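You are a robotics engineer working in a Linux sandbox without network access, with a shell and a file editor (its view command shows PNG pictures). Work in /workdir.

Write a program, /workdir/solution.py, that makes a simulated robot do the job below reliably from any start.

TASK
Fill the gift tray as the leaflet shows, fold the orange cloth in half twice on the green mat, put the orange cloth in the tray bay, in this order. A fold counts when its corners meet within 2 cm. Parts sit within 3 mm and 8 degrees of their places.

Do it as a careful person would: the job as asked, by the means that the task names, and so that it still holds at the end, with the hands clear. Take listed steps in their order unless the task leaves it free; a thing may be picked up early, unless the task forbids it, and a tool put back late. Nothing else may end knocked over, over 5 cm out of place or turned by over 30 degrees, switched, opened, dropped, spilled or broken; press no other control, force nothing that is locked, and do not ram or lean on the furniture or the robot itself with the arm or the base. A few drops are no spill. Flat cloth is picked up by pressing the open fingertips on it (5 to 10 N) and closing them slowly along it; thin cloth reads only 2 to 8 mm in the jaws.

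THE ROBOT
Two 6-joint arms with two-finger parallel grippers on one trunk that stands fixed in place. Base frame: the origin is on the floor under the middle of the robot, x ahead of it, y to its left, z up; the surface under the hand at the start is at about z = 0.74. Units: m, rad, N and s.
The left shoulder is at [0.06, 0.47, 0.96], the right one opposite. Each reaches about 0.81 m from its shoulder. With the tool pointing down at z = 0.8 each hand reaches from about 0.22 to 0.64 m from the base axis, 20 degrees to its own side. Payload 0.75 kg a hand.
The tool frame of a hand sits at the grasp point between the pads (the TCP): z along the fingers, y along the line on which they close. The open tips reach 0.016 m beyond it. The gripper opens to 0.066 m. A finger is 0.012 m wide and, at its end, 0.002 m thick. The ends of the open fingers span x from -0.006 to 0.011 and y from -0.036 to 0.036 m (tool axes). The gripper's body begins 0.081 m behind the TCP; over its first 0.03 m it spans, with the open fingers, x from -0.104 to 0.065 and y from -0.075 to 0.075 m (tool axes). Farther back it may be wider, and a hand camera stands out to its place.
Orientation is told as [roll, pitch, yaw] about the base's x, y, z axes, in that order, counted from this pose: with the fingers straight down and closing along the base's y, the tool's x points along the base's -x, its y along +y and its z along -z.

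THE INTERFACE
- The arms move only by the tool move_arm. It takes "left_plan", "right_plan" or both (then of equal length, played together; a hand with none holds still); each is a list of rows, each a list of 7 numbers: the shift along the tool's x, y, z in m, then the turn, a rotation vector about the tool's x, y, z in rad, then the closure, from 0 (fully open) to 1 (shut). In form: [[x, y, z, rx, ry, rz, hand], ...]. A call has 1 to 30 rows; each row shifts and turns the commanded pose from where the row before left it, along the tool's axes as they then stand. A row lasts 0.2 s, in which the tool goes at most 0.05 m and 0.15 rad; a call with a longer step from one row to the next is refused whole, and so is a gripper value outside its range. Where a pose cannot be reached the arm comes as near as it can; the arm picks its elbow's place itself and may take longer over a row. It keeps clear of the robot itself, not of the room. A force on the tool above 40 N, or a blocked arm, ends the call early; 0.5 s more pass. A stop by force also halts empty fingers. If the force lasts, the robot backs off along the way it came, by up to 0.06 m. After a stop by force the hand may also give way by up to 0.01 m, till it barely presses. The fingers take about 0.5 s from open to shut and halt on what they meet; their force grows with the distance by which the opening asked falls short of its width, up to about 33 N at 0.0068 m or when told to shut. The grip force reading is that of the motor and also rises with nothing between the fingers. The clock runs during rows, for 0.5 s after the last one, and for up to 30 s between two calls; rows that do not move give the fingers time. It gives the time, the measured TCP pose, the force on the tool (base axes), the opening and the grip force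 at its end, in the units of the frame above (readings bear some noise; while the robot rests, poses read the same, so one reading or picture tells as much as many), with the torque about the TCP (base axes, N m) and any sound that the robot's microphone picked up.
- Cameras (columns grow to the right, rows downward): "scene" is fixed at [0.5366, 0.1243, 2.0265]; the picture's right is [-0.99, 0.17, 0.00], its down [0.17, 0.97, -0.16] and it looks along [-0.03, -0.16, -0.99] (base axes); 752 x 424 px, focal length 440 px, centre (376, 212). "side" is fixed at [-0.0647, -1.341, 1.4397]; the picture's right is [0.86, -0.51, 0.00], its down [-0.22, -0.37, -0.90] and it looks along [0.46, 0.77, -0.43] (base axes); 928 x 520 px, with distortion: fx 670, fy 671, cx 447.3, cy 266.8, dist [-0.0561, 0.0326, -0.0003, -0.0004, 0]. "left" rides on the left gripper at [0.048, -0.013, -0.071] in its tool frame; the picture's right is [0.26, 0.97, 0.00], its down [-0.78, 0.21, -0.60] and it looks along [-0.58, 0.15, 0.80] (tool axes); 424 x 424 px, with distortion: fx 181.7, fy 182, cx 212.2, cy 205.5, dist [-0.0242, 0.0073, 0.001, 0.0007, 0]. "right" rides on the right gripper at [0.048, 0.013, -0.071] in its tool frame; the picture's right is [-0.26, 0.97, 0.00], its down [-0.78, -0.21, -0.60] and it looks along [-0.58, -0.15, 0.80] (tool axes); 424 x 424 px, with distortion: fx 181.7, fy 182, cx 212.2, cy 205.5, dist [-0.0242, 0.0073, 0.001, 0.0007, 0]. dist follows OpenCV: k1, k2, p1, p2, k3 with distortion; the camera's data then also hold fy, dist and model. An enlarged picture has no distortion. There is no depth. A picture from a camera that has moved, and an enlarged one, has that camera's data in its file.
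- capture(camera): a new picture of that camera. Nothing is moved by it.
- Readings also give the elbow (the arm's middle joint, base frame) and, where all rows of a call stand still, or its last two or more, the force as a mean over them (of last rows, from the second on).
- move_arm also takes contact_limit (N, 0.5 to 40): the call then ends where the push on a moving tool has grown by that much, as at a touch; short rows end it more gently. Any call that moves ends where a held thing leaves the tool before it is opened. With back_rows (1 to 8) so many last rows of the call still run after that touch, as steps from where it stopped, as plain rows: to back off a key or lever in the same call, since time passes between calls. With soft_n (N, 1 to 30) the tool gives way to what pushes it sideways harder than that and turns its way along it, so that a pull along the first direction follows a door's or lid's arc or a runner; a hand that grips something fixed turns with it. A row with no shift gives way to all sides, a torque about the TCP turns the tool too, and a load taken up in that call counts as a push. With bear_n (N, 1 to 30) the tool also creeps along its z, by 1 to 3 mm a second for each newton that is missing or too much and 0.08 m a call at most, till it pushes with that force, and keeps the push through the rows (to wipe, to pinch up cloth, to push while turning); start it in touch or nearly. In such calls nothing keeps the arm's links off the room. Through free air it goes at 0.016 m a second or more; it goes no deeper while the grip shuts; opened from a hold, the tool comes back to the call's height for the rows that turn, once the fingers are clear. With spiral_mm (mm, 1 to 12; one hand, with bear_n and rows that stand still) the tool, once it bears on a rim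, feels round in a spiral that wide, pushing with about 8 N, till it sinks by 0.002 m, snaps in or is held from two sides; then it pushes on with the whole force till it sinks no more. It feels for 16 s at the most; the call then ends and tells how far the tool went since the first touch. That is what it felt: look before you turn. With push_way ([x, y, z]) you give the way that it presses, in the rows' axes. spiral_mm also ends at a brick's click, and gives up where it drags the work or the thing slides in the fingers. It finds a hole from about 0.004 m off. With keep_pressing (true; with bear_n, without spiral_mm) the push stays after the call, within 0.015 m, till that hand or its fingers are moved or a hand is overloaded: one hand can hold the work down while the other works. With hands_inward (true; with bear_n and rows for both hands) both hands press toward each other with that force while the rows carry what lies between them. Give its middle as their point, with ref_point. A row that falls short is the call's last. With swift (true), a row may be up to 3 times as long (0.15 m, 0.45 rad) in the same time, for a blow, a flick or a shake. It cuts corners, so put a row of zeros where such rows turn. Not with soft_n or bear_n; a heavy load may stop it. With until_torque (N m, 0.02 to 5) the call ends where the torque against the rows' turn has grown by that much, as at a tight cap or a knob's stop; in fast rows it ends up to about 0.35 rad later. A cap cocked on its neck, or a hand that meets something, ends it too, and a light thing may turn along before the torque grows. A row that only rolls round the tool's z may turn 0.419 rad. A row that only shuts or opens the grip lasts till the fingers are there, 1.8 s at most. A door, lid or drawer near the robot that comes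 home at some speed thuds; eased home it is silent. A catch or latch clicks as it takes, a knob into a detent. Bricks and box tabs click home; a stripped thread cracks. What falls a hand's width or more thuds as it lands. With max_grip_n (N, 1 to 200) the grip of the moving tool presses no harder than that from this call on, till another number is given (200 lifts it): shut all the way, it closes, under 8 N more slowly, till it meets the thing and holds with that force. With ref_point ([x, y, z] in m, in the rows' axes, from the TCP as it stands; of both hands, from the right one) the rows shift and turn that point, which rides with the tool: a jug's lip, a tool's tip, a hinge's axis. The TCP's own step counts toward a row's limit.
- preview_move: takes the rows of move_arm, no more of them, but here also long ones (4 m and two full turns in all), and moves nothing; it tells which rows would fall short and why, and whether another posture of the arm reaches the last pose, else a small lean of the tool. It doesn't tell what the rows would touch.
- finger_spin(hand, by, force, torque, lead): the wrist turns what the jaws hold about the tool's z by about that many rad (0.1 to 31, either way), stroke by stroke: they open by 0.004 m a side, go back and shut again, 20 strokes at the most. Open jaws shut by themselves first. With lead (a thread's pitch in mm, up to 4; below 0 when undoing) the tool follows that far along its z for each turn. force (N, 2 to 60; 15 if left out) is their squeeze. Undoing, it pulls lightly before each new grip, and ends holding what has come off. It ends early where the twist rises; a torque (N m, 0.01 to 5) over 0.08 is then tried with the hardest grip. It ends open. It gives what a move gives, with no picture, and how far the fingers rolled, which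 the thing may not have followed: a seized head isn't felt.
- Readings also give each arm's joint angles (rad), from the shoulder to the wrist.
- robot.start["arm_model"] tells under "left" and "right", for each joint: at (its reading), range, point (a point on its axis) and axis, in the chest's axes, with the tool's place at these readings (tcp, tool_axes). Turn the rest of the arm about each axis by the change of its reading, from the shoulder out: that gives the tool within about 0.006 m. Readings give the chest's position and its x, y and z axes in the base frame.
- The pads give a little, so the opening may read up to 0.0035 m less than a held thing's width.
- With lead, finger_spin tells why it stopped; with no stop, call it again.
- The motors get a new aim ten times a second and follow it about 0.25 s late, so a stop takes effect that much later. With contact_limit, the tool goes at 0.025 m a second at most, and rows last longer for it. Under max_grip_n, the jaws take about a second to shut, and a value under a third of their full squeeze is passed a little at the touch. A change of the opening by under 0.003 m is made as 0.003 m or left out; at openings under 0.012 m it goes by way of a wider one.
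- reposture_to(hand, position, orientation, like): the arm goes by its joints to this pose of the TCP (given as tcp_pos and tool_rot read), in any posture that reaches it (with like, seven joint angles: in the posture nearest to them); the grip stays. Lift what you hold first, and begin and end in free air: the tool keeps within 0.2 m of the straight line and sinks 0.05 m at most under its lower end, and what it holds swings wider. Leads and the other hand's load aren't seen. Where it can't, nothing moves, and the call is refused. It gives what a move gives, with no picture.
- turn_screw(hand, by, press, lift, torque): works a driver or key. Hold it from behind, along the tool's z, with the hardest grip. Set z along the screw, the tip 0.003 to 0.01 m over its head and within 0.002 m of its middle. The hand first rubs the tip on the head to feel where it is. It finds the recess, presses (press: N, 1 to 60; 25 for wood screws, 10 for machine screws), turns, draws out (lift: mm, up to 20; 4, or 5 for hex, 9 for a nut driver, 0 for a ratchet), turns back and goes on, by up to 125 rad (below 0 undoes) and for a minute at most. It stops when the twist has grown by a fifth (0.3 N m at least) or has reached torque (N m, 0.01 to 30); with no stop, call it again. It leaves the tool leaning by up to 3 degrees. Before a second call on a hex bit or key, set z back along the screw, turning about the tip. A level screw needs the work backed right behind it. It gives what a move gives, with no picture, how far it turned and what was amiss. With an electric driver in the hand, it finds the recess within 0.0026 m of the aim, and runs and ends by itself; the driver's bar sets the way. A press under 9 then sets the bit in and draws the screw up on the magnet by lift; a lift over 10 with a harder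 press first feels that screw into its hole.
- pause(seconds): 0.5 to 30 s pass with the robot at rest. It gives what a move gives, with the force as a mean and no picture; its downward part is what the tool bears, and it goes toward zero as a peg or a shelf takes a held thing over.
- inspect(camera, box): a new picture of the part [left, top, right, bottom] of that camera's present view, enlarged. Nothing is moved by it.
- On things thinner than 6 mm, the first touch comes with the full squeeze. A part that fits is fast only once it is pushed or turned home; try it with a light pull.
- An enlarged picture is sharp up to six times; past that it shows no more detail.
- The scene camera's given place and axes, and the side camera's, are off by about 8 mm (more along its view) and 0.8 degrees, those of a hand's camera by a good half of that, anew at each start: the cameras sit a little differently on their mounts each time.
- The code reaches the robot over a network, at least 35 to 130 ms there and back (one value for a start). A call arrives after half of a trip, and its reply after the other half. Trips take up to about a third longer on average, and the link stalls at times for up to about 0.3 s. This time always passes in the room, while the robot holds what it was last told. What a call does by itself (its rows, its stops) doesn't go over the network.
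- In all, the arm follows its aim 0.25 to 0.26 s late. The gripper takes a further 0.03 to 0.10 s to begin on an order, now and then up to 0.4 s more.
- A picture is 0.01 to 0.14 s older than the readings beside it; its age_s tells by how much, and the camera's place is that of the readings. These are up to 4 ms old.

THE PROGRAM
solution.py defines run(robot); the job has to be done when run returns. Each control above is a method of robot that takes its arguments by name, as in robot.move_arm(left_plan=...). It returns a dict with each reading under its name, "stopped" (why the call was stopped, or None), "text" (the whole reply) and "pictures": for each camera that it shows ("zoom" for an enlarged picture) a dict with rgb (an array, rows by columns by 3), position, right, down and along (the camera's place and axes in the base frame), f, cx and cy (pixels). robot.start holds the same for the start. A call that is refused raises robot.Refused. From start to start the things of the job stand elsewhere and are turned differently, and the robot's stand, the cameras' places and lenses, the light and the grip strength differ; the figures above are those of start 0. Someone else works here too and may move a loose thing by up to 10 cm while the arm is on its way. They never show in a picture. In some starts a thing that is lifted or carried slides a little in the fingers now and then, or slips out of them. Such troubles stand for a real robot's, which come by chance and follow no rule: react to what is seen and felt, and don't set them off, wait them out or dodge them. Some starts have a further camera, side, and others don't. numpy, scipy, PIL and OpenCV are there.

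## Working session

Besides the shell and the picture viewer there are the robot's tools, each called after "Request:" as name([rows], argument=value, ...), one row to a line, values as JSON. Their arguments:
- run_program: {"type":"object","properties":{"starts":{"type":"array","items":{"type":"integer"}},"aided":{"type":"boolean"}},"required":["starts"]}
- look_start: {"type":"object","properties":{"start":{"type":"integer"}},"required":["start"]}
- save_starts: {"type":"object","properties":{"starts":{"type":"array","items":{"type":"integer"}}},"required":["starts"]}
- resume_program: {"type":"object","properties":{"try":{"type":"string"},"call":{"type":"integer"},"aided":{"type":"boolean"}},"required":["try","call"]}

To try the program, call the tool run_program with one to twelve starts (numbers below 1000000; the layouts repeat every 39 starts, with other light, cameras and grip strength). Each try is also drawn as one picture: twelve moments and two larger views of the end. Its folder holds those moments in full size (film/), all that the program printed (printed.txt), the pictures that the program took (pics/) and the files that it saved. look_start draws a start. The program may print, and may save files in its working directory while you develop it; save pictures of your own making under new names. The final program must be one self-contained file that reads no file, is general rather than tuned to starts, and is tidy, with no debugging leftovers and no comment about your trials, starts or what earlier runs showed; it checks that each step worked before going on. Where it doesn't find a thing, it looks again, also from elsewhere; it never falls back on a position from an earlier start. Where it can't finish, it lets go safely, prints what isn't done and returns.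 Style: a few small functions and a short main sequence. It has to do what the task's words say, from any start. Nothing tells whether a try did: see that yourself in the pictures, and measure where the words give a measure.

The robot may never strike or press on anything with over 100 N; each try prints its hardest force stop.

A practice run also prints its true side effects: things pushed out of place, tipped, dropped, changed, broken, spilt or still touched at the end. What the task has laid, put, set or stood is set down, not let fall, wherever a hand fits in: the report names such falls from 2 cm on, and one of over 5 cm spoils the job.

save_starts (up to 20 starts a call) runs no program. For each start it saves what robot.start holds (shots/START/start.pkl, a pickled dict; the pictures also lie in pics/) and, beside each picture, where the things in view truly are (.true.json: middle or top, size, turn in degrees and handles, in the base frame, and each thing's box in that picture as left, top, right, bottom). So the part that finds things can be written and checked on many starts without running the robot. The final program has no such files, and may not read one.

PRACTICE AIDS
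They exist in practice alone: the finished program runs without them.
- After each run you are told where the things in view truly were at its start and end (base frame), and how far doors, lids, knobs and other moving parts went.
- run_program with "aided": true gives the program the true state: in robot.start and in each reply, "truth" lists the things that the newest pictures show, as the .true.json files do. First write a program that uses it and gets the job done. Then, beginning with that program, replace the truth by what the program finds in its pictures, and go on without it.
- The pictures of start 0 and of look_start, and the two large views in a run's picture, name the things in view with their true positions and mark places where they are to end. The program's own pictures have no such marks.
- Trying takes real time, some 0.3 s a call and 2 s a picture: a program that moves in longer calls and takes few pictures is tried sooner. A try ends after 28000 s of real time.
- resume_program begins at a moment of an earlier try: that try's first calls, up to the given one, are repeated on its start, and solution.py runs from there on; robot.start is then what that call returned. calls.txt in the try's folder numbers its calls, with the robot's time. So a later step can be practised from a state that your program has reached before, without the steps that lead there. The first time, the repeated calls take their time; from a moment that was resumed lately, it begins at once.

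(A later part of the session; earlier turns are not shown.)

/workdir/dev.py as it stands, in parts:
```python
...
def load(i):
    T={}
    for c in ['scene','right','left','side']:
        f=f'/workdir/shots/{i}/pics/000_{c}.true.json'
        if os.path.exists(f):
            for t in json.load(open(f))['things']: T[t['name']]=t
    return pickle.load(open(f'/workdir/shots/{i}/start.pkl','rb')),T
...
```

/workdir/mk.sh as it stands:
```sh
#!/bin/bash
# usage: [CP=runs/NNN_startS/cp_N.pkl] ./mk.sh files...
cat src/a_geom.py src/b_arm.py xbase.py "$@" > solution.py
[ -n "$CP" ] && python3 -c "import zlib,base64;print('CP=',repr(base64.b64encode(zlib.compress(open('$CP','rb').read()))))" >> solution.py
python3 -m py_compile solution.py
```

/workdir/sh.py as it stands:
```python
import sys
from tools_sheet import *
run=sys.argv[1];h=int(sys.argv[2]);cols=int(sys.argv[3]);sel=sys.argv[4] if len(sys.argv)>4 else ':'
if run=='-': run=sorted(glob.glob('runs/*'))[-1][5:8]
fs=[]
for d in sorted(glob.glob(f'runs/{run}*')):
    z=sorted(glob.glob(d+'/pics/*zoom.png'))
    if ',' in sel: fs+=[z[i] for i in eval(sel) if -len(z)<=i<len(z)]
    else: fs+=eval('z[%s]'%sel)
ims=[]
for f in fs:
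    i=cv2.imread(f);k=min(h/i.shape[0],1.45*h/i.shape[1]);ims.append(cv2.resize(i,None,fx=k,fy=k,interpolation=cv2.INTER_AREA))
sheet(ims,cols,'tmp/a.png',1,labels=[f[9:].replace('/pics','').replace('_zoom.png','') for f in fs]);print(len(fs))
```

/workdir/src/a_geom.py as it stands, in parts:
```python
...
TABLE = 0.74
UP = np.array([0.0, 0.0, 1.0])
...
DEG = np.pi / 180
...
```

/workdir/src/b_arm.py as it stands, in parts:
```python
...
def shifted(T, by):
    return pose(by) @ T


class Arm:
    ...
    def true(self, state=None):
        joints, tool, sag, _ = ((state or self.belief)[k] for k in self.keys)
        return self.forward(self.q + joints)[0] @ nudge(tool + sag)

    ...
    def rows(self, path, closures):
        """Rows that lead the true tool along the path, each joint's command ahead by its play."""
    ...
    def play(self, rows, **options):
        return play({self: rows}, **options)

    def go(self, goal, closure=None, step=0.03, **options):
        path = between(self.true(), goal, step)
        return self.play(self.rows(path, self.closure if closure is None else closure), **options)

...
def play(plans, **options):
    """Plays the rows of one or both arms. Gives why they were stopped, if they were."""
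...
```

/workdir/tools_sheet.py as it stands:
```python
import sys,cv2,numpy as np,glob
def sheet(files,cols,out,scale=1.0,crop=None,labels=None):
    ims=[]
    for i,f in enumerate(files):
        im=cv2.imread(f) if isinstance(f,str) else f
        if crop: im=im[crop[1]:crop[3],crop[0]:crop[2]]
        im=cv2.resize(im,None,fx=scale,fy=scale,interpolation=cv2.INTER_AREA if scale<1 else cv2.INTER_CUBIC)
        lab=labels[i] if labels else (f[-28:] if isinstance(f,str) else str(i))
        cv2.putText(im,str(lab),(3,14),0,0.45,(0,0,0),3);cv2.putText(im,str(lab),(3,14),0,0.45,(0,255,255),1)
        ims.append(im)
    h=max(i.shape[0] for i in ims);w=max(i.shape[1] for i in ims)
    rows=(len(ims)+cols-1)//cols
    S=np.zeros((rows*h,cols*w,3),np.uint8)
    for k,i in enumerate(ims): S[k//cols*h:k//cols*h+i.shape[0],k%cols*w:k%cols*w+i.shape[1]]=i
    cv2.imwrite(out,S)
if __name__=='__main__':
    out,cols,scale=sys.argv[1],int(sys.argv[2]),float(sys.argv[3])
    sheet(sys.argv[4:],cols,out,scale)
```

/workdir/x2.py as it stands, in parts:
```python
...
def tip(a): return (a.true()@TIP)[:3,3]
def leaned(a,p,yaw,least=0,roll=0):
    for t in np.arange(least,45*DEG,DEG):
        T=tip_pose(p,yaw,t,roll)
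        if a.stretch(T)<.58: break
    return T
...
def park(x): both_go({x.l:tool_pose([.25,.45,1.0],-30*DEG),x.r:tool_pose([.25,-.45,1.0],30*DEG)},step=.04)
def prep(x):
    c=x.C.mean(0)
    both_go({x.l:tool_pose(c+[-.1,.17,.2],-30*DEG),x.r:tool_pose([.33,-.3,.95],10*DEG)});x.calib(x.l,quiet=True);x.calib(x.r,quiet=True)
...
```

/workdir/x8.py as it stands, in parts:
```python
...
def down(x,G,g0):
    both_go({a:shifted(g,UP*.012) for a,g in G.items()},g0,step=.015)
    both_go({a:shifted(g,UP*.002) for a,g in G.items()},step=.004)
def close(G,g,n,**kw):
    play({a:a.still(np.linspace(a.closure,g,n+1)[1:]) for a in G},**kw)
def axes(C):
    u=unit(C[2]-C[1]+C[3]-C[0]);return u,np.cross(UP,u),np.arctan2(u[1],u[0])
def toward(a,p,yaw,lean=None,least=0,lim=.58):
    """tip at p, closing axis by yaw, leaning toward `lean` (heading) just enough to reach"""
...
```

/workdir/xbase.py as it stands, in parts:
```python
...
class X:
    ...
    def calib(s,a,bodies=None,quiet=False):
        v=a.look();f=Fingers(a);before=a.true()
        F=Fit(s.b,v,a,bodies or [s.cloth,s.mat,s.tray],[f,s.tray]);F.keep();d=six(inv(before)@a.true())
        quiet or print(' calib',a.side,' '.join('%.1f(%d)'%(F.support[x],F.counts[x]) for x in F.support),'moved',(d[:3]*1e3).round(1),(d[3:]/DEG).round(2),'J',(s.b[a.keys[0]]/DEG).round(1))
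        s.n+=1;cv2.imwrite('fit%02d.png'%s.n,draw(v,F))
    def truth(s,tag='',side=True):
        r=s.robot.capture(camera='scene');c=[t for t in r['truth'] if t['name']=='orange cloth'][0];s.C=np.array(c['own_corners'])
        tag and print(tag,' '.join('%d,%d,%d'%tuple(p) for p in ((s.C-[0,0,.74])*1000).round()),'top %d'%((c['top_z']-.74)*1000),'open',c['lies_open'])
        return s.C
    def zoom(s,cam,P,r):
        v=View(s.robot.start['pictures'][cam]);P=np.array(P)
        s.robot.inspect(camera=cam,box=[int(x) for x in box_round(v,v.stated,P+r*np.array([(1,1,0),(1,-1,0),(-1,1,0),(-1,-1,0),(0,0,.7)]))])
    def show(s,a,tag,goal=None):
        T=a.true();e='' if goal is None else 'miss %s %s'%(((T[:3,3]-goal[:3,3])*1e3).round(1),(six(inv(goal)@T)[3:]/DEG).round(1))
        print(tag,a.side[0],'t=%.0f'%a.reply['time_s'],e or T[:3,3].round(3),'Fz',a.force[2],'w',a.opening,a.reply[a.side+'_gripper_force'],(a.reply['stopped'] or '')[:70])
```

View /workdir/tmp/a.png

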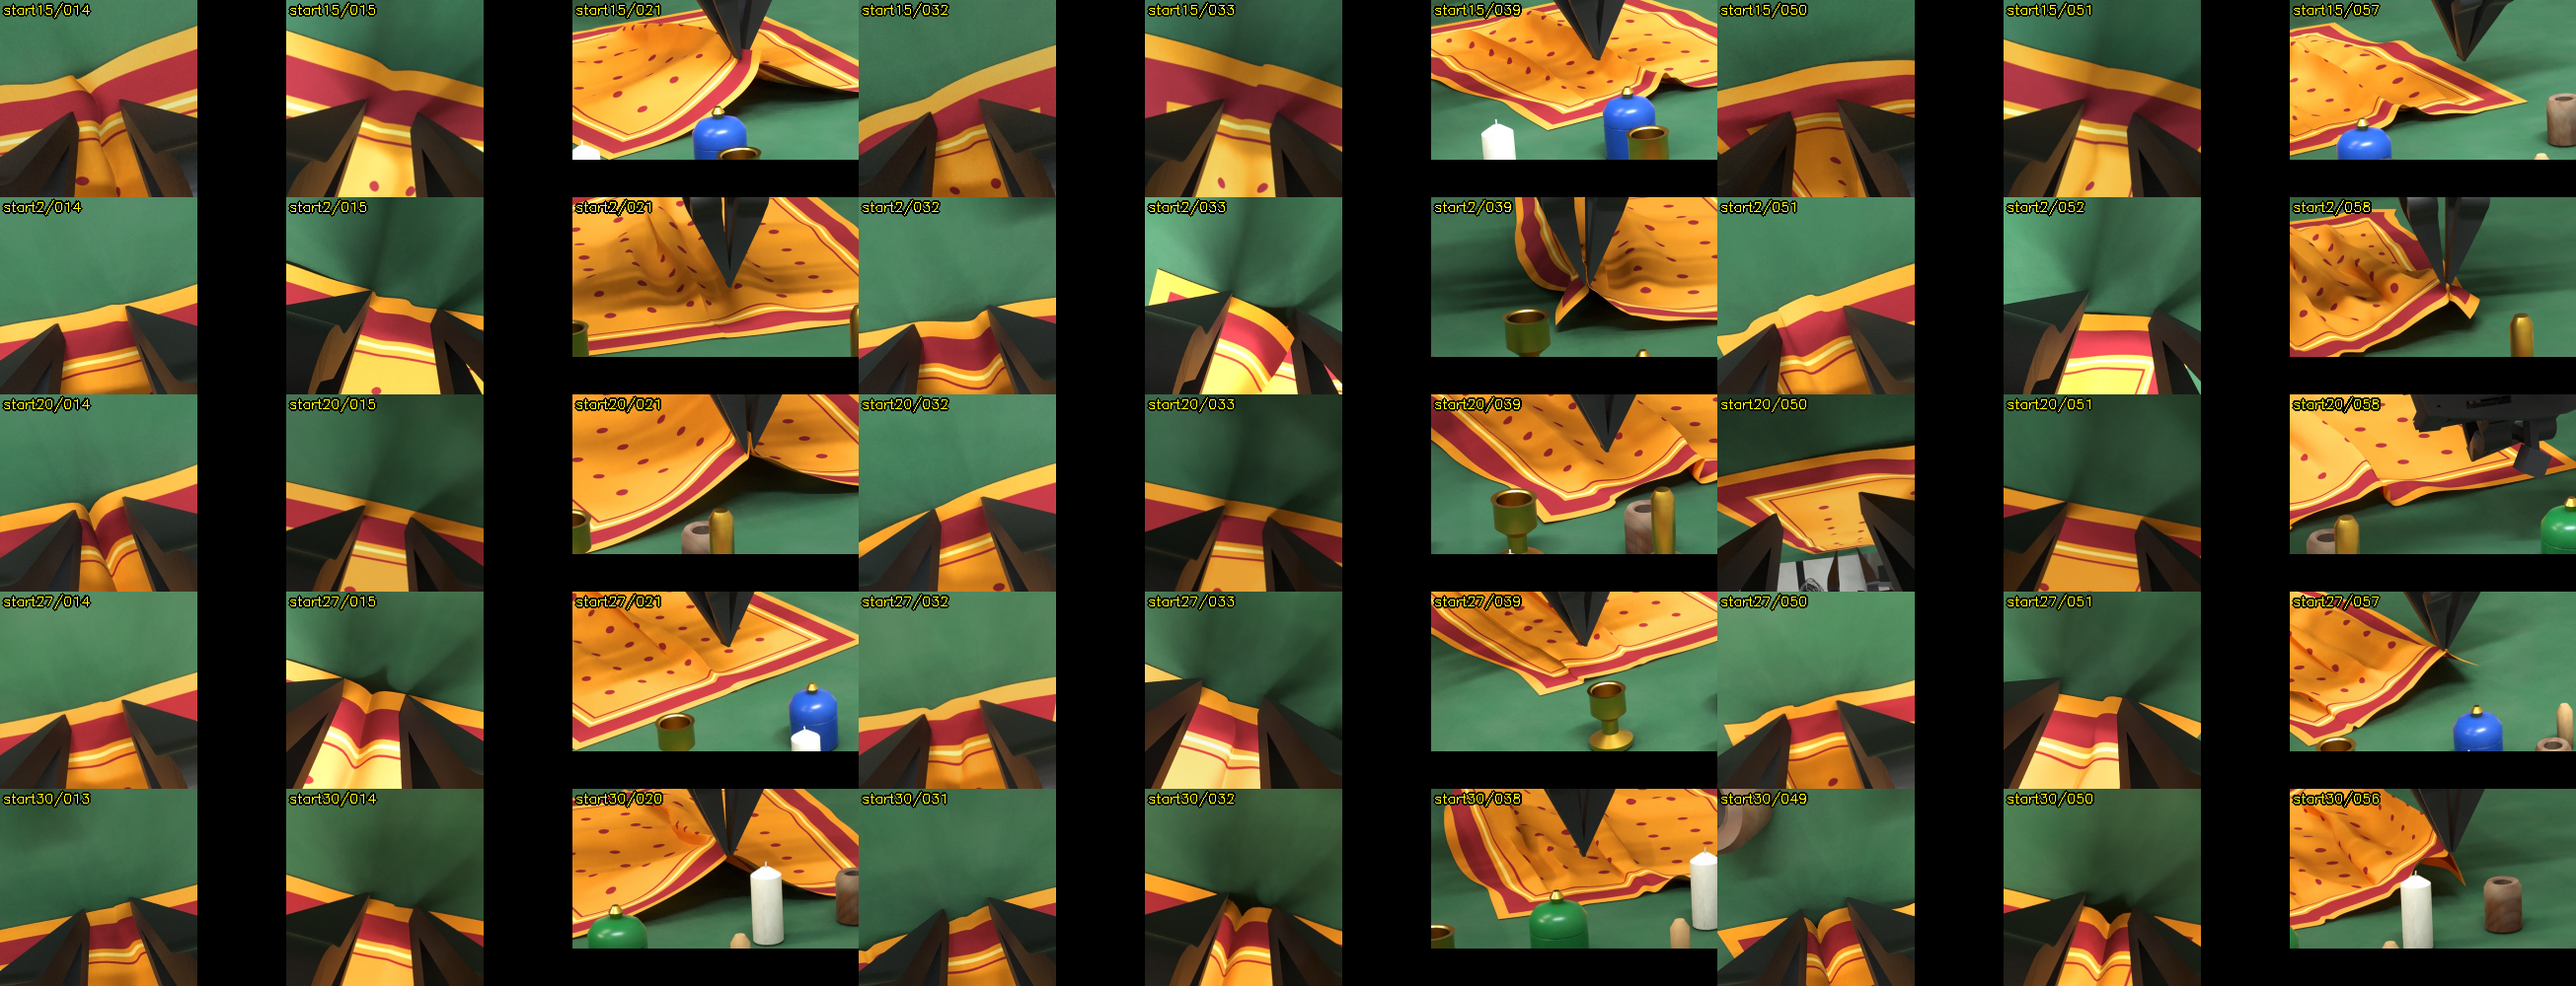

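```bash
cd /workdir && cat dev.py | head -30 && python3 - <<'E'
import json,glob,numpy as np
for s in range(39):
    t={x['name']:x for x in json.load(open(glob.glob(f'shots/{s}/pics/*scene.true.json')[0]))} if isinstance(json.load(open(glob.glob(f'shots/{s}/pics/*scene.true.json')[0])),list) else None
    if t is None:
        d=json.load(open(glob.glob(f'shots/{s}/pics/*scene.true.json')[0]));print(d.keys());break
    C=np.array(t['orange cloth']['own_corners']);u=C[2]-C[1]
    lf=[v for k,v in t.items() if 'leaflet' in k][0]
    print(s,'tray',np.round(t['red-lined gift tray']['centre'][:2],3),'cloth',C.mean(0)[:2].round(3),round(np.degrees(np.arctan2(u[1],u[0]))),'leaf',np.round(lf.get('centre',lf.get('top'))[:2],2))
E
```

```text
import json,pickle,numpy as np,cv2,glob,os
from tools_sheet import sheet
def load(i):
    T={}
    for c in ['scene','right','left','side']:
        f=f'/workdir/shots/{i}/pics/000_{c}.true.json'
        if os.path.exists(f):
            for t in json.load(open(f))['things']: T[t['name']]=t
    return pickle.load(open(f'/workdir/shots/{i}/start.pkl','rb')),T
def pic(f):
    p=json.load(open(f.replace('.png','.json')))
    for k in ['position','right','down','along','dist']:
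        if k in p: p[k]=np.array(p[k],float)
    p['rgb']=cv2.imread(f)[:,:,::-1].copy()
    return p
def proj(p,P):
    d=np.asarray(P,float)-p['position']
    z=d@p['along'];x=(d@p['right'])/z;y=(d@p['down'])/z
    if 'dist' in p:
        k1,k2,p1,p2,k3=p['dist'];r=x*x+y*y;g=1+r*(k1+r*(k2+r*k3))
        x,y=x*g+2*p1*x*y+p2*(r+2*x*x),y*g+p1*(r+2*y*y)+2*p2*x*y
    return np.stack([p['cx']+p['f']*x,p['cy']+p.get('fy',p['f'])*y],-1)
def rect(p,o,u,v,w,h):
    U,V=np.meshgrid(np.arange(w),np.arange(h))
    uv=proj(p,np.asarray(o)+U[...,None]*np.asarray(u)+V[...,None]*np.asarray(v)).astype(np.float32)
    return cv2.remap(p['rgb'][:,:,::-1].copy(),uv[...,0]-.5,uv[...,1]-.5,cv2.INTER_CUBIC)
dict_keys(['time_s', 'things'])
```

```bash
cd /workdir && python3 - <<'E'
from dev import *
for s in range(39):
    _,t=load(s)
    C=np.array(t['orange cloth']['own_corners']);u=C[2]-C[1]
    lf=[v for k,v in t.items() if 'leaflet' in k][0]
    print(s,np.round(t['red-lined gift tray']['centre'][:2],3),C.mean(0)[:2].round(2),round(np.degrees(np.arctan2(u[1],u[0]))),np.round(lf.get('centre',lf.get('top'))[:2],2),end=' | ' if s%2==0 else '\n')
E
cat > x15r.py <<'E'
def ridge_drag(x,target,turn,f=4):
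    l=x.l;C=x.truth('start');u,v,yaw=axes(C);c=C.mean(0);c[2]=TABLE;p=c+v*.035
    y0=yaw if turn<0 else yaw
    g=leaned(l,p,y0)
    l.go(shifted(g,UP*.09),0);x.calib(l,quiet=True);down(x,{l:g},0);close([l],0,3,bear_n=f);x.show(l,'pressed',g)
    t0=tip(l);n=int(max(abs(turn-yaw)/.08,np.linalg.norm(target-c[:2])/.012))+1;path=[]
    for t in np.linspace(0,1,n+1)[1:]:
        a=yaw+(turn-yaw)*t;cc=c+(np.r_[target,TABLE]-c)*t
        path.append(toward(l,cc+.035*np.array([-np.sin(a),np.cos(a),0]),a))
    l.play(l.rows(path,0),bear_n=f);x.show(l,'dragged',path[-1])
    l.go(shifted(l.true(),UP*.06));park(x);C=x.truth('end');u,v,yaw=axes(C)
    print('RESULT centre',C.mean(0)[:2].round(3),'yaw',round(yaw/DEG),'want',target,round(turn/DEG),'sides',[round(1e3*np.linalg.norm(C[i]-C[i-1])) for i in range(4)])
    x.zoom('scene',C.mean(0),.24);x.zoom('side',C.mean(0),.2)
def run(robot):
    x=X(robot);prep(x)
    V={1:0,4:45,6:90,9:-45,16:-90,17:45}
    ridge_drag(x,np.array([.44,.08]),V.get(x.id,45)*DEG)
E
./mk.sh x2.py x8.py x15r.py
```

```text
Traceback (most recent call last):
  File "<stdin>", line 5, in <module>
IndexError: list index out of range
```

Request:
run_program(starts=[1,4,6,9,16], aided=true)

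```text
start 1: the program ran to its end; ended at 17 s after 15 calls; force stops 0; side effects: none; picture: runs/026_start1/film.png
truly, at the start (base frame, m): incense stand middle [0.493, -0.096, 0.757], turned 58.0 degrees; blue powder jar middle [0.398, -0.11, 0.765], turned -89.0 degrees; brass bell middle [0.353, -0.034, 0.779], turned 152.0 degrees; green powder jar middle [0.579, -0.018, 0.765], turned -121.0 degrees; brass candlestick middle [0.477, -0.012, 0.763], turned -71.0 degrees; white candle middle [0.261, -0.127, 0.765], turned -165.0 degrees; stubby incense stick middle [0.26, -0.024, 0.758], turned -95.0 degrees; orange cloth middle [0.484, 0.206, 0.742], its own corners [[0.321, 0.377, 0.74], [0.307, 0.048, 0.74], [0.647, 0.033, 0.74], [0.661, 0.363, 0.74]], 100% lying open; green mat top [0.547, 0.02, 0.74], turned -90.0 degrees; tray bay top [0.365, -0.285, 0.745], turned -90.0 degrees; red-lined gift tray middle [0.396, -0.285, 0.752], turned -90.0 degrees
truly, at the end (base frame, m): incense stand middle [0.493, -0.096, 0.757], turned 58.0 degrees; blue powder jar middle [0.398, -0.11, 0.765], turned -89.0 degrees; brass bell middle [0.353, -0.034, 0.779], turned 152.0 degrees; green powder jar middle [0.579, -0.018, 0.765], turned -121.0 degrees; brass candlestick middle [0.477, -0.012, 0.763], turned -71.0 degrees; white candle middle [0.261, -0.127, 0.765], turned -165.0 degrees; stubby incense stick middle [0.26, -0.024, 0.758], turned -95.0 degrees; orange cloth middle [0.454, 0.129, 0.746], its own corners [[0.347, 0.298, 0.741], [0.308, -0.02, 0.74], [0.638, 0.025, 0.74], [0.588, 0.264, 0.74]], 74% lying open; green mat top [0.547, 0.02, 0.74], turned -90.0 degrees; tray bay top [0.365, -0.285, 0.745], turned -90.0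 degrees; gold parcel middle [0.337, -0.675, 0.757], turned -85.0 degrees; red-lined gift tray middle [0.396, -0.285, 0.752], turned -90.0 degrees; wick packet middle [0.447, -0.675, 0.755], turned -93.0 degrees
start 321,377,0 307,48,0 647,33,0 661,363,0 top 17 open 1.0
pressed l t=10 miss [ 0.6 -0.4  5.8] [ 0.1 -0.7 -0.2] Fz 6.9 w 0.0661 0.0 
dragged l t=13 miss [2.4 6.  6.4] [-0.8 -0.2 -0.4] Fz 7.5 w 0.0658 0.1 
end 347,298,1 308,-20,0 638,25,0 588,264,0 top 30 open 0.74
RESULT centre [0.47  0.142] yaw 1 want [0.44 0.08] 0 sides [243, 320, 333, 244]

start 4: the program ran to its end; ended at 19 s after 15 calls; force stops 0; side effects: none; picture: runs/026_start4/film.png
truly, at the start (base frame, m): incense stand middle [0.59, -0.137, 0.757], turned 95.0 degrees; blue powder jar middle [0.322, -0.124, 0.765], turned 82.0 degrees; brass bell middle [0.39, -0.111, 0.779], turned -34.0 degrees; green powder jar middle [0.518, -0.048, 0.765], turned -55.0 degrees; brass candlestick middle [0.321, -0.058, 0.763], turned -177.0 degrees; white candle middle [0.411, -0.001, 0.765], turned 153.0 degrees; stubby incense stick middle [0.364, 0.001, 0.758], turned -146.0 degrees; orange cloth middle [0.451, 0.258, 0.742], its own corners [[0.299, 0.439, 0.74], [0.265, 0.111, 0.74], [0.603, 0.075, 0.74], [0.637, 0.404, 0.74]], 100% lying open; green mat top [0.547, 0.02, 0.74], turned -90.0 degrees; tray bay top [0.365, -0.285, 0.745], turned -90.0 degrees; red-lined gift tray middle [0.396, -0.285, 0.752], turned -90.0 degrees
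truly, at the end (base frame, m): incense stand middle [0.59, -0.137, 0.757], turned 95.0 degrees; blue powder jar middle [0.322, -0.124, 0.765], turned 82.0 degrees; brass bell middle [0.39, -0.111, 0.779], turned -34.0 degrees; green powder jar middle [0.518, -0.048, 0.765], turned -55.0 degrees; brass candlestick middle [0.321, -0.058, 0.763], turned -177.0 degrees; white candle middle [0.411, -0.001, 0.765], turned 153.0 degrees; stubby incense stick middle [0.364, 0.001, 0.758], turned -146.0 degrees; orange cloth middle [0.43, 0.146, 0.747], its own corners [[0.307, 0.27, 0.746], [0.272, 0.077, 0.74], [0.607, 0.061, 0.74], [0.535, 0.295, 0.74]], 55% lying open; green mat top [0.547, 0.02, 0.74], turned -90.0 degrees; tray bay top [0.365, -0.285, 0.745], turned -90.0 degrees; gold parcel middle [0.337, -0.675, 0.757], turned -85.0 degrees; red-lined gift tray middle [0.396, -0.285, 0.752], turned -90.0 degrees; wick packet middle [0.447, -0.675, 0.755], turned -93.0 degrees; teal box lid flap middle [0.412, -0.783, 0.741], turned to 0.0 degrees (shut 90.0, open 0.0)
truly, parts that move: teal box lid flap turns from 90 (shut) to 0 (open) degrees: 0 at the start, 0 to 0 on the way, 0 at the end
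start 299,439,0 265,111,0 603,75,0 637,404,0 top 17 open 1.0
pressed l t=10 miss [2.1 0.1 1.3] [ 0.  -0.6  0.1] Fz 11.8 w 0.0658 0.2 
dragged l t=14 miss [2.8 7.3 2.1] [-1.  -0.4 -0.8] Fz 6.4 w 0.0658 0.1 
end 307,270,6 272,77,0 607,61,0 535,295,0 top 33 open 0.55
RESULT centre [0.43  0.176] yaw 1 want [0.44 0.08] 45 sides [229, 196, 335, 245]

start 6: the program ran to its end; ended at 21 s after 15 calls; force stops 0; side effects: none; picture: runs/026_start6/film.png
truly, at the start (base frame, m): incense stand middle [0.583, -0.206, 0.757], turned 158.0 degrees; blue powder jar middle [0.515, -0.076, 0.765], turned 161.0 degrees; brass bell middle [0.507, 0.001, 0.779], turned 74.0 degrees; green powder jar middle [0.447, -0.069, 0.765], turned 55.0 degrees; brass candlestick middle [0.306, -0.057, 0.763], turned 82.0 degrees; white candle middle [0.371, -0.026, 0.765], turned 142.0 degrees; stubby incense stick middle [0.591, -0.039, 0.758], turned 166.0 degrees; orange cloth middle [0.452, 0.245, 0.742], its own corners [[0.303, 0.429, 0.74], [0.263, 0.101, 0.74], [0.601, 0.06, 0.74], [0.641, 0.388, 0.74]], 100% lying open; green mat top [0.547, 0.02, 0.74], turned -90.0 degrees; tray bay top [0.365, -0.285, 0.745], turned -90.0 degrees; red-lined gift tray middle [0.396, -0.285, 0.752], turned -90.0 degrees
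truly, at the end (base frame, m): incense stand middle [0.583, -0.206, 0.757], turned 158.0 degrees; blue powder jar middle [0.515, -0.076, 0.765], turned 161.0 degrees; brass bell middle [0.507, 0.001, 0.779], turned 74.0 degrees; green powder jar middle [0.447, -0.069, 0.765], turned 55.0 degrees; brass candlestick middle [0.306, -0.057, 0.763], turned 82.0 degrees; white candle middle [0.371, -0.026, 0.765], turned 142.0 degrees; stubby incense stick middle [0.591, -0.039, 0.758], turned 166.0 degrees; orange cloth middle [0.424, 0.109, 0.747], its own corners [[0.281, 0.177, 0.741], [0.306, 0.003, 0.74], [0.635, 0.07, 0.74], [0.44, 0.292, 0.74]], 58% lying open; green mat top [0.547, 0.02, 0.74], turned -90.0 degrees; tray bay top [0.365, -0.285, 0.745], turned -90.0 degrees; gold parcel middle [0.337, -0.675, 0.757], turned -85.0 degrees; red-lined gift tray middle [0.396, -0.285, 0.752], turned -90.0 degrees; wick packet middle [0.447, -0.675, 0.755], turned -93.0 degrees; teal box lid flap middle [0.412, -0.783, 0.741], turned to 0.0 degrees (shut 90.0, open 0.0)
truly, parts that move: teal box lid flap turns from 90 (shut) to 0 (open) degrees: 0 at the start, 0 to 0 on the way, 0 at the end
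start 303,429,0 263,101,0 601,60,0 641,388,0 top 17 open 1.0
pressed l t=10 miss [ 1.4 -0.8 -0. ] [-0.3 -0.4  0.3] Fz 9.7 w 0.0658 0.2 
dragged l t=15 miss [ 6.5  3.6 -0.7] [ 0.2 -0.5 -1. ] Fz 6.2 w 0.0659 0.0 
end 281,177,1 306,3,0 635,70,0 440,292,0 top 43 open 0.58
RESULT centre [0.416 0.136] yaw 20 want [0.44 0.08] 90 sides [196, 176, 336, 295]

start 9: the program ran to its end; ended at 18 s after 15 calls; force stops 0; side effects: none; picture: runs/026_start9/film.png
truly, at the start (base frame, m): incense stand middle [0.58, -0.033, 0.757], turned -73.0 degrees; blue powder jar middle [0.407, -0.023, 0.765], turned 120.0 degrees; brass bell middle [0.573, -0.104, 0.779], turned -113.0 degrees; green powder jar middle [0.348, -0.104, 0.765], turned 22.0 degrees; brass candlestick middle [0.46, -0.109, 0.763], turned -20.0 degrees; white candle middle [0.259, -0.095, 0.765], turned 56.0 degrees; stubby incense stick middle [0.532, -0.038, 0.758], turned -101.0 degrees; orange cloth middle [0.429, 0.229, 0.742], its own corners [[0.226, 0.35, 0.74], [0.301, 0.029, 0.74], [0.633, 0.106, 0.74], [0.557, 0.428, 0.74]], 100% lying open; green mat top [0.547, 0.02, 0.74], turned -90.0 degrees; tray bay top [0.365, -0.285, 0.745], turned -90.0 degrees; red-lined gift tray middle [0.396, -0.285, 0.752], turned -90.0 degrees; leaflet middle [0.752, -0.15, 0.873], turned -84.0 degrees
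truly, at the end (base frame, m): incense stand middle [0.58, -0.033, 0.757], turned -73.0 degrees; blue powder jar middle [0.407, -0.023, 0.765], turned 120.0 degrees; brass bell middle [0.573, -0.104, 0.779], turned -113.0 degrees; green powder jar middle [0.348, -0.104, 0.765], turned 22.0 degrees; brass candlestick middle [0.46, -0.109, 0.763], turned -20.0 degrees; white candle middle [0.259, -0.095, 0.765], turned 56.0 degrees; stubby incense stick middle [0.532, -0.038, 0.758], turned -101.0 degrees; orange cloth middle [0.441, 0.134, 0.746], its own corners [[0.306, 0.281, 0.74], [0.278, 0.014, 0.74], [0.615, 0.043, 0.741], [0.577, 0.269, 0.74]], 67% lying open; green mat top [0.547, 0.02, 0.74], turned -90.0 degrees; tray bay top [0.365, -0.285, 0.745], turned -90.0 degrees; gold parcel middle [0.337, -0.675, 0.757], turned -85.0 degrees; red-lined gift tray middle [0.396, -0.285, 0.752], turned -90.0 degrees; wick packet middle [0.447, -0.675, 0.755], turned -93.0 degrees; teal box lid flap middle [0.412, -0.783, 0.741], turned to 0.0 degrees (shut 90.0, open 0.0)
truly, parts that move: teal box lid flap turns from 90 (shut) to 0 (open) degrees: 0 at the start, 0 to 0 on the way, 0 at the end
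start 226,350,0 301,29,0 633,106,0 557,428,0 top 17 open 1.0
pressed l t=10 miss [-0.1 -0.2  1.5] [ 0.2 -0.2 -0.2] Fz 10.6 w 0.0661 0.0 
dragged l t=13 miss [3.9 8.6 2. ] [-0.5  0.5 -0.3] Fz 8.1 w 0.0658 0.0 
end 306,281,0 278,14,0 615,43,1 577,269,0 top 30 open 0.67
RESULT centre [0.444 0.152] yaw 2 want [0.44 0.08] -45 sides [271, 268, 338, 229]

start 16: the program ran to its end; ended at 19 s after 15 calls; force stops 0; side effects: none; picture: runs/026_start16/film.png
truly, at the start (base frame, m): incense stand middle [0.435, 0.005, 0.757], turned 19.0 degrees; blue powder jar middle [0.38, -0.052, 0.765], turned -39.0 degrees; brass bell middle [0.481, -0.104, 0.779], turned -53.0 degrees; green powder jar middle [0.547, -0.015, 0.765], turned -46.0 degrees; brass candlestick middle [0.306, -0.022, 0.763], turned -83.0 degrees; white candle middle [0.238, -0.02, 0.765], turned 129.0 degrees; stubby incense stick middle [0.274, -0.094, 0.758], turned -152.0 degrees; orange cloth middle [0.434, 0.256, 0.742], its own corners [[0.285, 0.439, 0.74], [0.245, 0.112, 0.74], [0.583, 0.071, 0.74], [0.622, 0.399, 0.74]], 100% lying open; green mat top [0.547, 0.02, 0.74], turned -90.0 degrees; tray bay top [0.365, -0.285, 0.745], turned -90.0 degrees; red-lined gift tray middle [0.396, -0.285, 0.752], turned -90.0 degrees
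truly, at the end (base frame, m): incense stand middle [0.435, 0.005, 0.757], turned 19.0 degrees; blue powder jar middle [0.38, -0.052, 0.765], turned -39.0 degrees; brass bell middle [0.481, -0.104, 0.779], turned -53.0 degrees; green powder jar middle [0.547, -0.015, 0.765], turned -46.0 degrees; brass candlestick middle [0.306, -0.022, 0.763], turned -83.0 degrees; white candle middle [0.238, -0.02, 0.765], turned 129.0 degrees; stubby incense stick middle [0.274, -0.094, 0.758], turned -152.0 degrees; orange cloth middle [0.463, 0.119, 0.752], its own corners [[0.499, 0.295, 0.74], [0.26, 0.185, 0.766], [0.475, -0.047, 0.74], [0.64, 0.143, 0.744]], 62% lying open; green mat top [0.547, 0.02, 0.74], turned -90.0 degrees; tray bay top [0.365, -0.285, 0.745], turned -90.0 degrees; gold parcel middle [0.337, -0.675, 0.757], turned -85.0 degrees; red-lined gift tray middle [0.396, -0.285, 0.752], turned -90.0 degrees; wick packet middle [0.447, -0.675, 0.755], turned -93.0 degrees
start 285,439,0 245,112,0 583,71,0 622,399,0 top 17 open 1.0
pressed l t=10 miss [ 0.3 -1.9  1.2] [ 0.4 -0.2 -0.9] Fz 10.4 w 0.066 0.0 
dragged l t=15 miss [5.4 9.6 1.7] [ 0.2  0.9 -0.8] Fz 7.6 w 0.066 0.2 
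end 499,295,0 260,185,26 475,-47,0 640,143,4 top 62 open 0.62
RESULT centre [0.468 0.144] yaw -47 want [0.44 0.08] -90 sides [207, 264, 317, 252]
```

```bash
cd /workdir && python3 sh.py - 330 4; python3 - <<'E'
from dev import *
for s in range(39):
    _,t=load(s)
    C=np.array(t['orange cloth']['own_corners']);u=C[2]-C[1]
    print(s,'%.2f,%.2f'%tuple(t['red-lined gift tray']['centre'][:2]),'%.2f,%.2f'%tuple(C.mean(0)[:2]),round(np.degrees(np.arctan2(u[1],u[0]))),end=' | ' if s%4<3 else '\n')
E
```

```text
10
0 0.40,-0.39 0.40,0.15 -3 | 1 0.40,-0.28 0.48,0.21 -3 | 2 0.40,-0.43 0.41,0.07 4 | 3 0.40,-0.39 0.45,0.12 10
4 0.40,-0.28 0.45,0.26 -6 | 5 0.40,-0.39 0.45,0.09 5 | 6 0.40,-0.28 0.45,0.24 -7 | 7 0.40,-0.39 0.49,0.10 4
8 0.40,-0.39 0.43,0.13 -4 | 9 0.40,-0.28 0.43,0.23 13 | 10 0.40,-0.39 0.40,0.14 3 | 11 0.40,-0.39 0.43,0.14 16
12 0.40,-0.39 0.42,0.18 -4 | 13 0.40,-0.39 0.43,0.15 6 | 14 0.40,-0.39 0.41,0.16 6 | 15 0.45,-0.43 0.45,0.08 5
16 0.40,-0.28 0.43,0.26 -7 | 17 0.40,-0.28 0.44,0.24 4 | 18 0.40,-0.39 0.44,0.14 -6 | 19 0.40,-0.39 0.40,0.14 8
20 0.40,-0.48 0.44,0.04 16 | 21 0.40,-0.43 0.48,0.07 6 | 22 0.40,-0.39 0.46,0.15 14 | 23 0.40,-0.28 0.42,0.26 -9
24 0.40,-0.39 0.41,0.13 11 | 25 0.40,-0.39 0.40,0.11 5 | 26 0.45,-0.43 0.53,0.06 0 | 27 0.45,-0.48 0.49,0.02 4
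28 0.40,-0.39 0.42,0.16 13 | 29 0.40,-0.39 0.42,0.17 10 | 30 0.40,-0.48 0.44,0.01 4 | 31 0.40,-0.39 0.41,0.16 12
32 0.40,-0.28 0.45,0.22 9 | 33 0.40,-0.28 0.42,0.23 -7 | 34 0.40,-0.39 0.41,0.14 -1 | 35 0.40,-0.39 0.47,0.12 4
36 0.40,-0.39 0.47,0.13 5 | 37 0.40,-0.39 0.45,0.15 -15 | 38 0.40,-0.39 0.43,0.12 -6 | 
```

View /workdir/tmp/a.png

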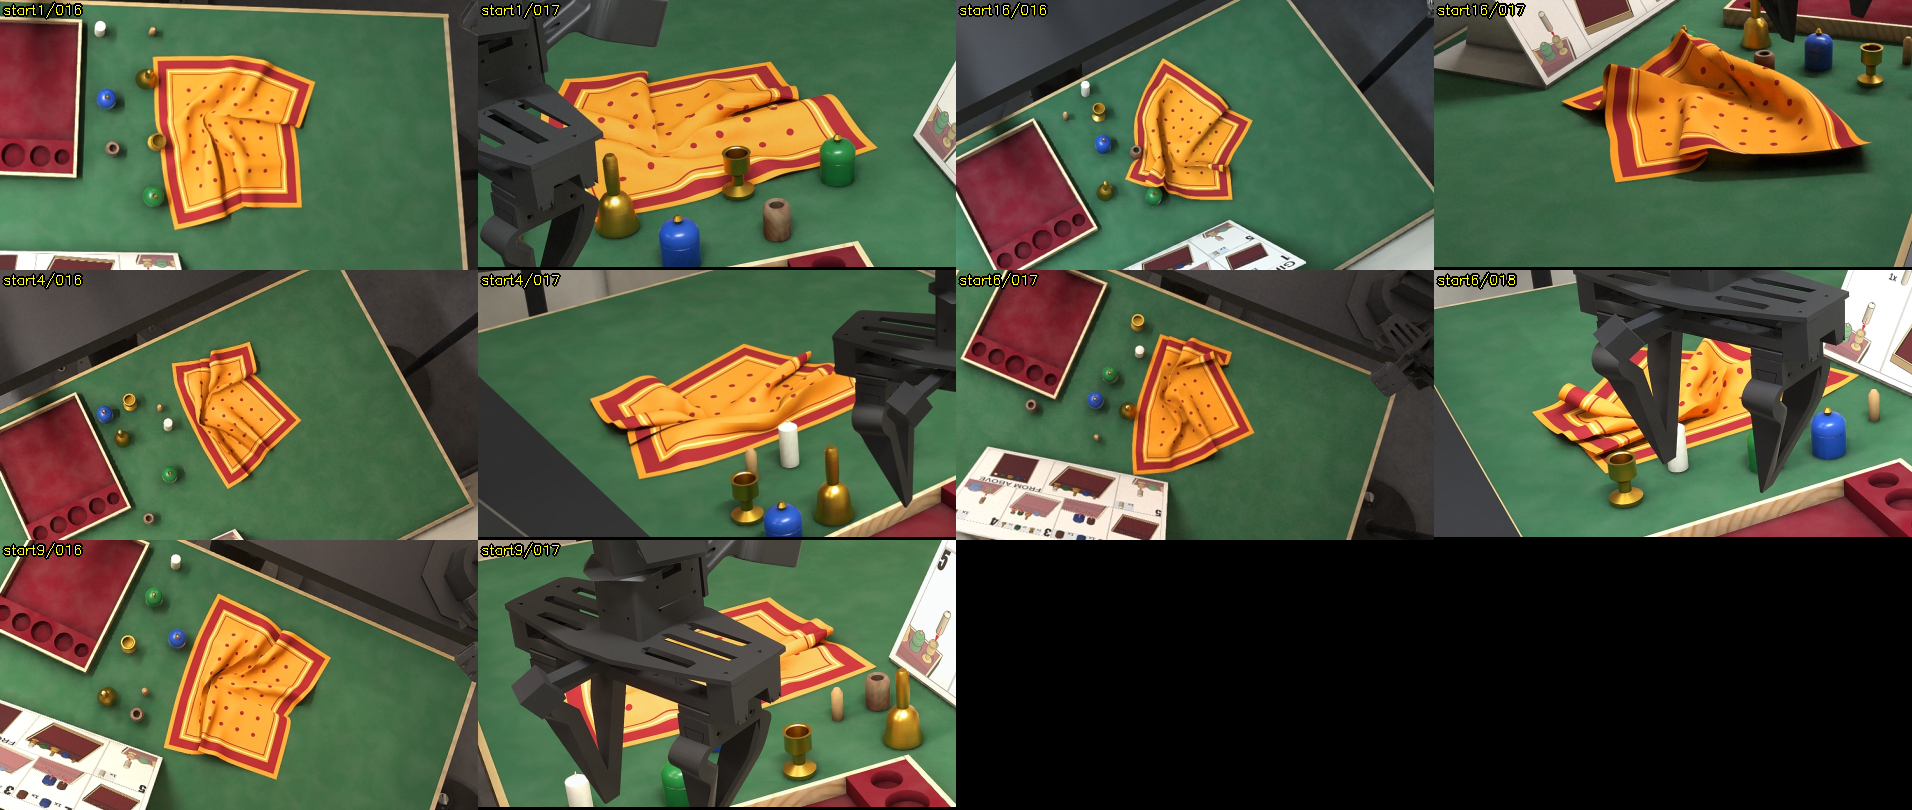

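```bash
cd /workdir && for f in x3r x4r x6r x7r x10r x12r; do echo "#### $f"; cut -c1-230 $f.py; done | head -130
```

```text
#### x3r
def preview(a,goal):
    row=[*map(float,six(inv(a.forward(a.aim)[0])@goal)),0.0]
    return a.robot.preview_move(**{a.side+'_plan':[row]})['text']
def trial(x,a,P,inward,yaw,bite,out,roll=0,tilt=0,f=7,film=True):
    op=bite+out;g0=1-op/JAWS;G=tip_pose(P+inward*(bite-op/2),yaw,tilt)
    sgn=np.sign(G[:3,1]@inward);G=G@pose((0,0,TIPS))@pose(rotvec=(-sgn*roll,0,0))@pose((0,0,-TIPS))
    print('TRIAL',a.side,bite,out,roll/DEG,'inner-outer height',((carry(G,[0,sgn*op/2,TIPS])-carry(G,[0,-sgn*op/2,TIPS]))[2]*1e3).round(1))
    a.go(shifted(G,UP*.06),g0);a.go(shifted(G,UP*.012),step=.015);a.go(shifted(G,UP*.002),step=.004);x.show(a,'touch',G)
    a.play(a.still([g0]*4),bear_n=f);x.show(a,'bear',G)
    for seg in np.split(np.linspace(g0,1,10)[1:],3):
        a.play(a.still(seg),bear_n=f);x.zoom('side',P+inward*.02,.045)
    x.show(a,'shut',G)
    a.go(shifted(a.true(),UP*.04+inward*.02));x.zoom('side',P+inward*.02+UP*.01,.045);x.truth('lifted');x.show(a,'lifted')
    a.go(shifted(G,UP*.01-inward*.02));a.play(a.still([.5,0]));a.go(shifted(a.true(),UP*.12))
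def run(robot):
    x=X(robot);prep(x);l,r=x.l,x.r
    if x.id==30:
        for a,s in((l,1),(r,-1)):
            for px in(.26,.23,.2,.17):
                for z in (.74,.78): print(a.side,px,z,preview(a,tip_pose([px,s*.15,z],-s*90*DEG,10*DEG))[:200])
    l.go(tool_pose([.25,.45,1.0]))
    V={30:[(.058,.008,0),(.058,.008,1.5)],15:[(.04,.008,2),(.064,.002-.0,-0)],21:[(.03,.008,3),(.068,-.002,0)]}[x.id]
    for k,(bite,out,roll) in enumerate(V):
        C=x.truth('start');u=unit(C[2]-C[1]);v=np.cross(UP,u);yaw=np.arctan2(u[1],u[0])
        r.go(tool_pose(C[1]+u*.1+UP*.13,yaw+90*DEG));x.calib(r,[x.mat,x.tray]+[x.cloth]*(k==0))
        if k==0: trial(x,r,C[1]+v*.018,u,yaw+90*DEG,bite,out,roll*DEG)
        else: trial(x,r,C[2]-u*.018,v,yaw,bite,out,roll*DEG,20*DEG)
#### x4r
def run(robot):
    x=X(robot);prep(x);l,r=x.l,x.r
    V={5:[('x',.005,.015),('x',.005,.035)],7:[('x',.02,.035),('x',.02,.015)],21:[('y',.005,.015),('y',.005,.035)],27:[('d',.012,0),('d',.03,0)],35:[('a',.04,0),('a',.055,0)]}[x.id]
    C=x.truth('start');u=unit(C[2]-C[1]);v=np.cross(UP,u);yaw=np.arctan2(u[1],u[0]);G={}
    for a,s,P,(kind,e,side) in zip((l,r),(1,-1),C,V):
        print(a.side,kind,e,side);w=-s*v;d=unit(u+w)
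        if kind=='x': G[a]=leaned(a,P+u*(e+.033)+w*side,yaw-s*90*DEG,5*DEG)
        if kind=='y': G[a]=leaned(a,P+w*(e+.033)+u*side,yaw)
        if kind=='d': G[a]=leaned(a,P+d*(e+.033),yaw+s*45*DEG)
        if kind=='a': G[a]=leaned(a,P+d*e,yaw-s*45*DEG)
    pinch(x,G);x.truth('shut');x.zoom('side',tip(r),.06)
    both_go({a:shifted(a.true(),UP*.06+u*.02) for a in G});C=x.truth('lifted');x.zoom('side',tip(r)-UP*.03,.07);x.zoom('side',tip(l)-UP*.03,.07)
    for a,P in zip((l,r),C): x.show(a,'lifted');print('corner-tip',((P-tip(a))*1e3).round())
    both_go({a:shifted(G[a],UP*.01) for a in G});play({a:a.still([.6,.2]) for a in G});both_go({a:shifted(G[a],UP*.1) for a in G});park(x)
    C=x.truth('released');x.zoom('scene',C.mean(0),.18)
#### x6r
def ws(G): return ' '.join('%.1f/%.0f'%(a.opening*1e3,a.reply[a.side+'_gripper_force']) for a in G)
def down(x,G,g0):
    both_go({a:shifted(g,UP*.04) for a,g in G.items()},g0)
    both_go({a:shifted(g,UP*.012) for a,g in G.items()},step=.015)
    both_go({a:shifted(g,UP*.002) for a,g in G.items()},step=.004)
def close(G,g,n,**kw):
    play({a:a.still(np.linspace(a.closure,g,n+1)[1:]) for a in G},**kw)
def test(x,G,kind):
    down(x,G,0)
    if kind=='slow':
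        close(G,0,4,bear_n=6);close(G,1,30,bear_n=6)
    if kind=='light':
        close(G,0,6,bear_n=2);close(G,1,12,bear_n=2)
    if kind=='hard':
        close(G,0,4,bear_n=14);close(G,1,12,bear_n=14)
    if kind=='two':
        close(G,0,4,bear_n=6);close(G,.5,6,bear_n=6);H={a:a.true() for a in G}
        both_go({a:shifted(H[a],UP*.008) for a in G},step=.004);x.zoom('side',tip(x.r),.05)
        both_go({a:shifted(H[a],UP*.001) for a in G},step=.004)
        close(G,.5,3,bear_n=5);close(G,1,6,bear_n=5)
    if kind=='retry':
        close(G,0,4,bear_n=6);close(G,.85,10,bear_n=6);H={a:a.true() for a in G}
        both_go({a:shifted(H[a],UP*.025) for a in G},step=.008);close(G,.4,2);x.zoom('side',tip(x.r)-UP*.02,.05)
        both_go({a:shifted(H[a],UP*.003) for a in G},step=.006);close(G,1,6)
    F=[a.force[2] for a in G];w=ws(G);x.zoom('side',tip(x.r),.05)
    both_go({a:shifted(a.true(),UP*.04) for a in G},step=.015);print('RESULT',kind,'Fz',F,w,'->',ws(G));x.zoom('side',tip(x.r)-UP*.03,.05)
    both_go({a:shifted(G[a],UP*.008) for a in G},step=.015);close(G,.5,2);both_go({a:shifted(G[a],UP*.08) for a in G})
def run(robot):
    x=X(robot);prep(x);l,r=x.l,x.r
    V={30:['two','light','slow'],20:['retry','hard','two'],2:['light','retry','slow'],15:['slow','two','hard']}[x.id]
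    for k,kind in enumerate(V):
        C=x.truth();u=unit(C[2]-C[1]+C[3]-C[0]);v=np.cross(UP,u);yaw=np.arctan2(u[1],u[0])
        L,R=[((C[0]+C[3])/2,(C[1]+C[2])/2),(C[0]+u*.057,C[1]+u*.057),(C[3]-u*.057,C[2]-u*.057)][k]
        G={l:leaned(l,L-v*.028,yaw-90*DEG,0),r:leaned(r,R+v*.028,yaw+90*DEG,0)}
        both_go({a:shifted(g,UP*.07) for a,g in G.items()},0)
        if k==0:
            for a in G: x.calib(a,quiet=True)
        test(x,G,kind)
#### x7r
def run(robot):
    x=X(robot);prep(x);l=x.l;C=x.C;u=unit(C[2]-C[1]);v=np.cross(UP,u);yaw=np.arctan2(u[1],u[0]);ims=[]
    for back,z in ((.16,.07),(.2,.1)):
        l.go(tool_pose(C[3]-u*back-v*.12+UP*z,yaw));x.calib(l)
        P=C[3]-v*.125;cam=l.pose(x.b);w=l.look(box_round(View(robot.start['pictures']['left']),cam,P+np.array([v*.07,-v*.07,UP*.03])))
        a,b=np.meshgrid(np.arange(60,190,.1),np.arange(30,-10,-.1));pts=C[3]-v*a[...,None]*MM+UP*b[...,None]*MM
        uv=w.project(carry(inv(l.pose(x.b)),pts)).astype(np.float32)-.5
        im=cv2.remap(w.rgb[:,:,::-1].copy(),uv[...,0],uv[...,1],cv2.INTER_CUBIC)
        for k in range(0,1300,100): cv2.line(im,(k,0),(k,400),(255,255,255),1);cv2.putText(im,str(60+k//10),(k+2,14),0,.5,(255,255,255))
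        for k in range(0,400,100): cv2.line(im,(0,k),(1300,k),(255,255,255),1)
        ims.append(im)
    cv2.imwrite('prof.png',np.vstack(ims))
#### x10r
def press_close(G,f=4):
    close(G,0,4,bear_n=f);close(G,1,10,bear_n=f)
    if max(a.opening for a in G)>.006: close(G,1,4,bear_n=f)
def run(robot):
    x=X(robot);prep(x);l,r=x.l,x.r
    kind={30:'x',20:'diag',2:'x',15:'diag'}[x.id]
    C=x.truth('start');u,v,yaw=axes(C);sg={l:1,r:-1};far={l:C[3],r:C[2]};near={l:C[0],r:C[1]}
    if kind=='x':
        off={a:-u*.039-v*sg[a]*.016 for a in sg};Y={a:yaw-sg[a]*90*DEG for a in sg}
    else:
        off={a:-unit(u+v*sg[a])*.046 for a in sg};Y={a:yaw-sg[a]*45*DEG for a in sg}
    # fold the near edge away from the robot or the far edge toward it
    G={a:leaned(a,far[a]+off[a],Y[a]) for a in sg}
    print('stretch',[round(a.stretch(g),3) for a,g in G.items()])
    both_go({a:shifted(g,UP*.09) for a,g in G.items()},0)
    for a in G: x.calib(a,quiet=True)
    down(x,G,0);x.cp('down');press_close(G)
    for a in G: x.show(a,'shut',G[a])
    x.truth('shut');x.zoom('side',tip(r),.06)
    if min(a.opening for a in G)<.0005: return
    both_go({a:shifted(a.true(),UP*.03) for a in G},step=.015)
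    P0={a:far[a]+off[a] for a in G};P1={a:near[a]+off[a]*[0,1,0]+u*.01 for a in G}
    def at(a,t): return toward(a,P0[a]+(P1[a]-P0[a])*(1-np.cos(t*np.pi))/2+UP*(.012+.10*np.sin(t*np.pi)),Y[a])
    together({a:[at(a,t) for t in np.linspace(.1,.5,9)] for a in G});x.zoom('side',C.mean(0),.17)
    together({a:[at(a,t) for t in np.linspace(.55,1,10)] for a in G});x.zoom('side',C.mean(0),.17);print(ws(G));x.truth('over');x.cp('over')
    close(G,.6,3);both_go({a:shifted(a.true(),UP*.08) for a in G});park(x)
    C=x.truth('folded');print('gaps',((C[0]-C[3])*1e3).round(),((C[1]-C[2])*1e3).round());c=C.mean(0)+u*.08
    x.zoom('scene',c,.19);x.zoom('side',c,.17);x.cp('folded')
#### x12r
def sweep(x,G,d,g1,n,depth):
    """close to g1 while the hands travel by d"""
    g=np.linspace(next(iter(G)).closure,g1,n+1)[1:]
    paths={a:[shifted(G[a],d*t-UP*depth) for t in np.linspace(0,1,n+1)[1:]] for a in G}
```

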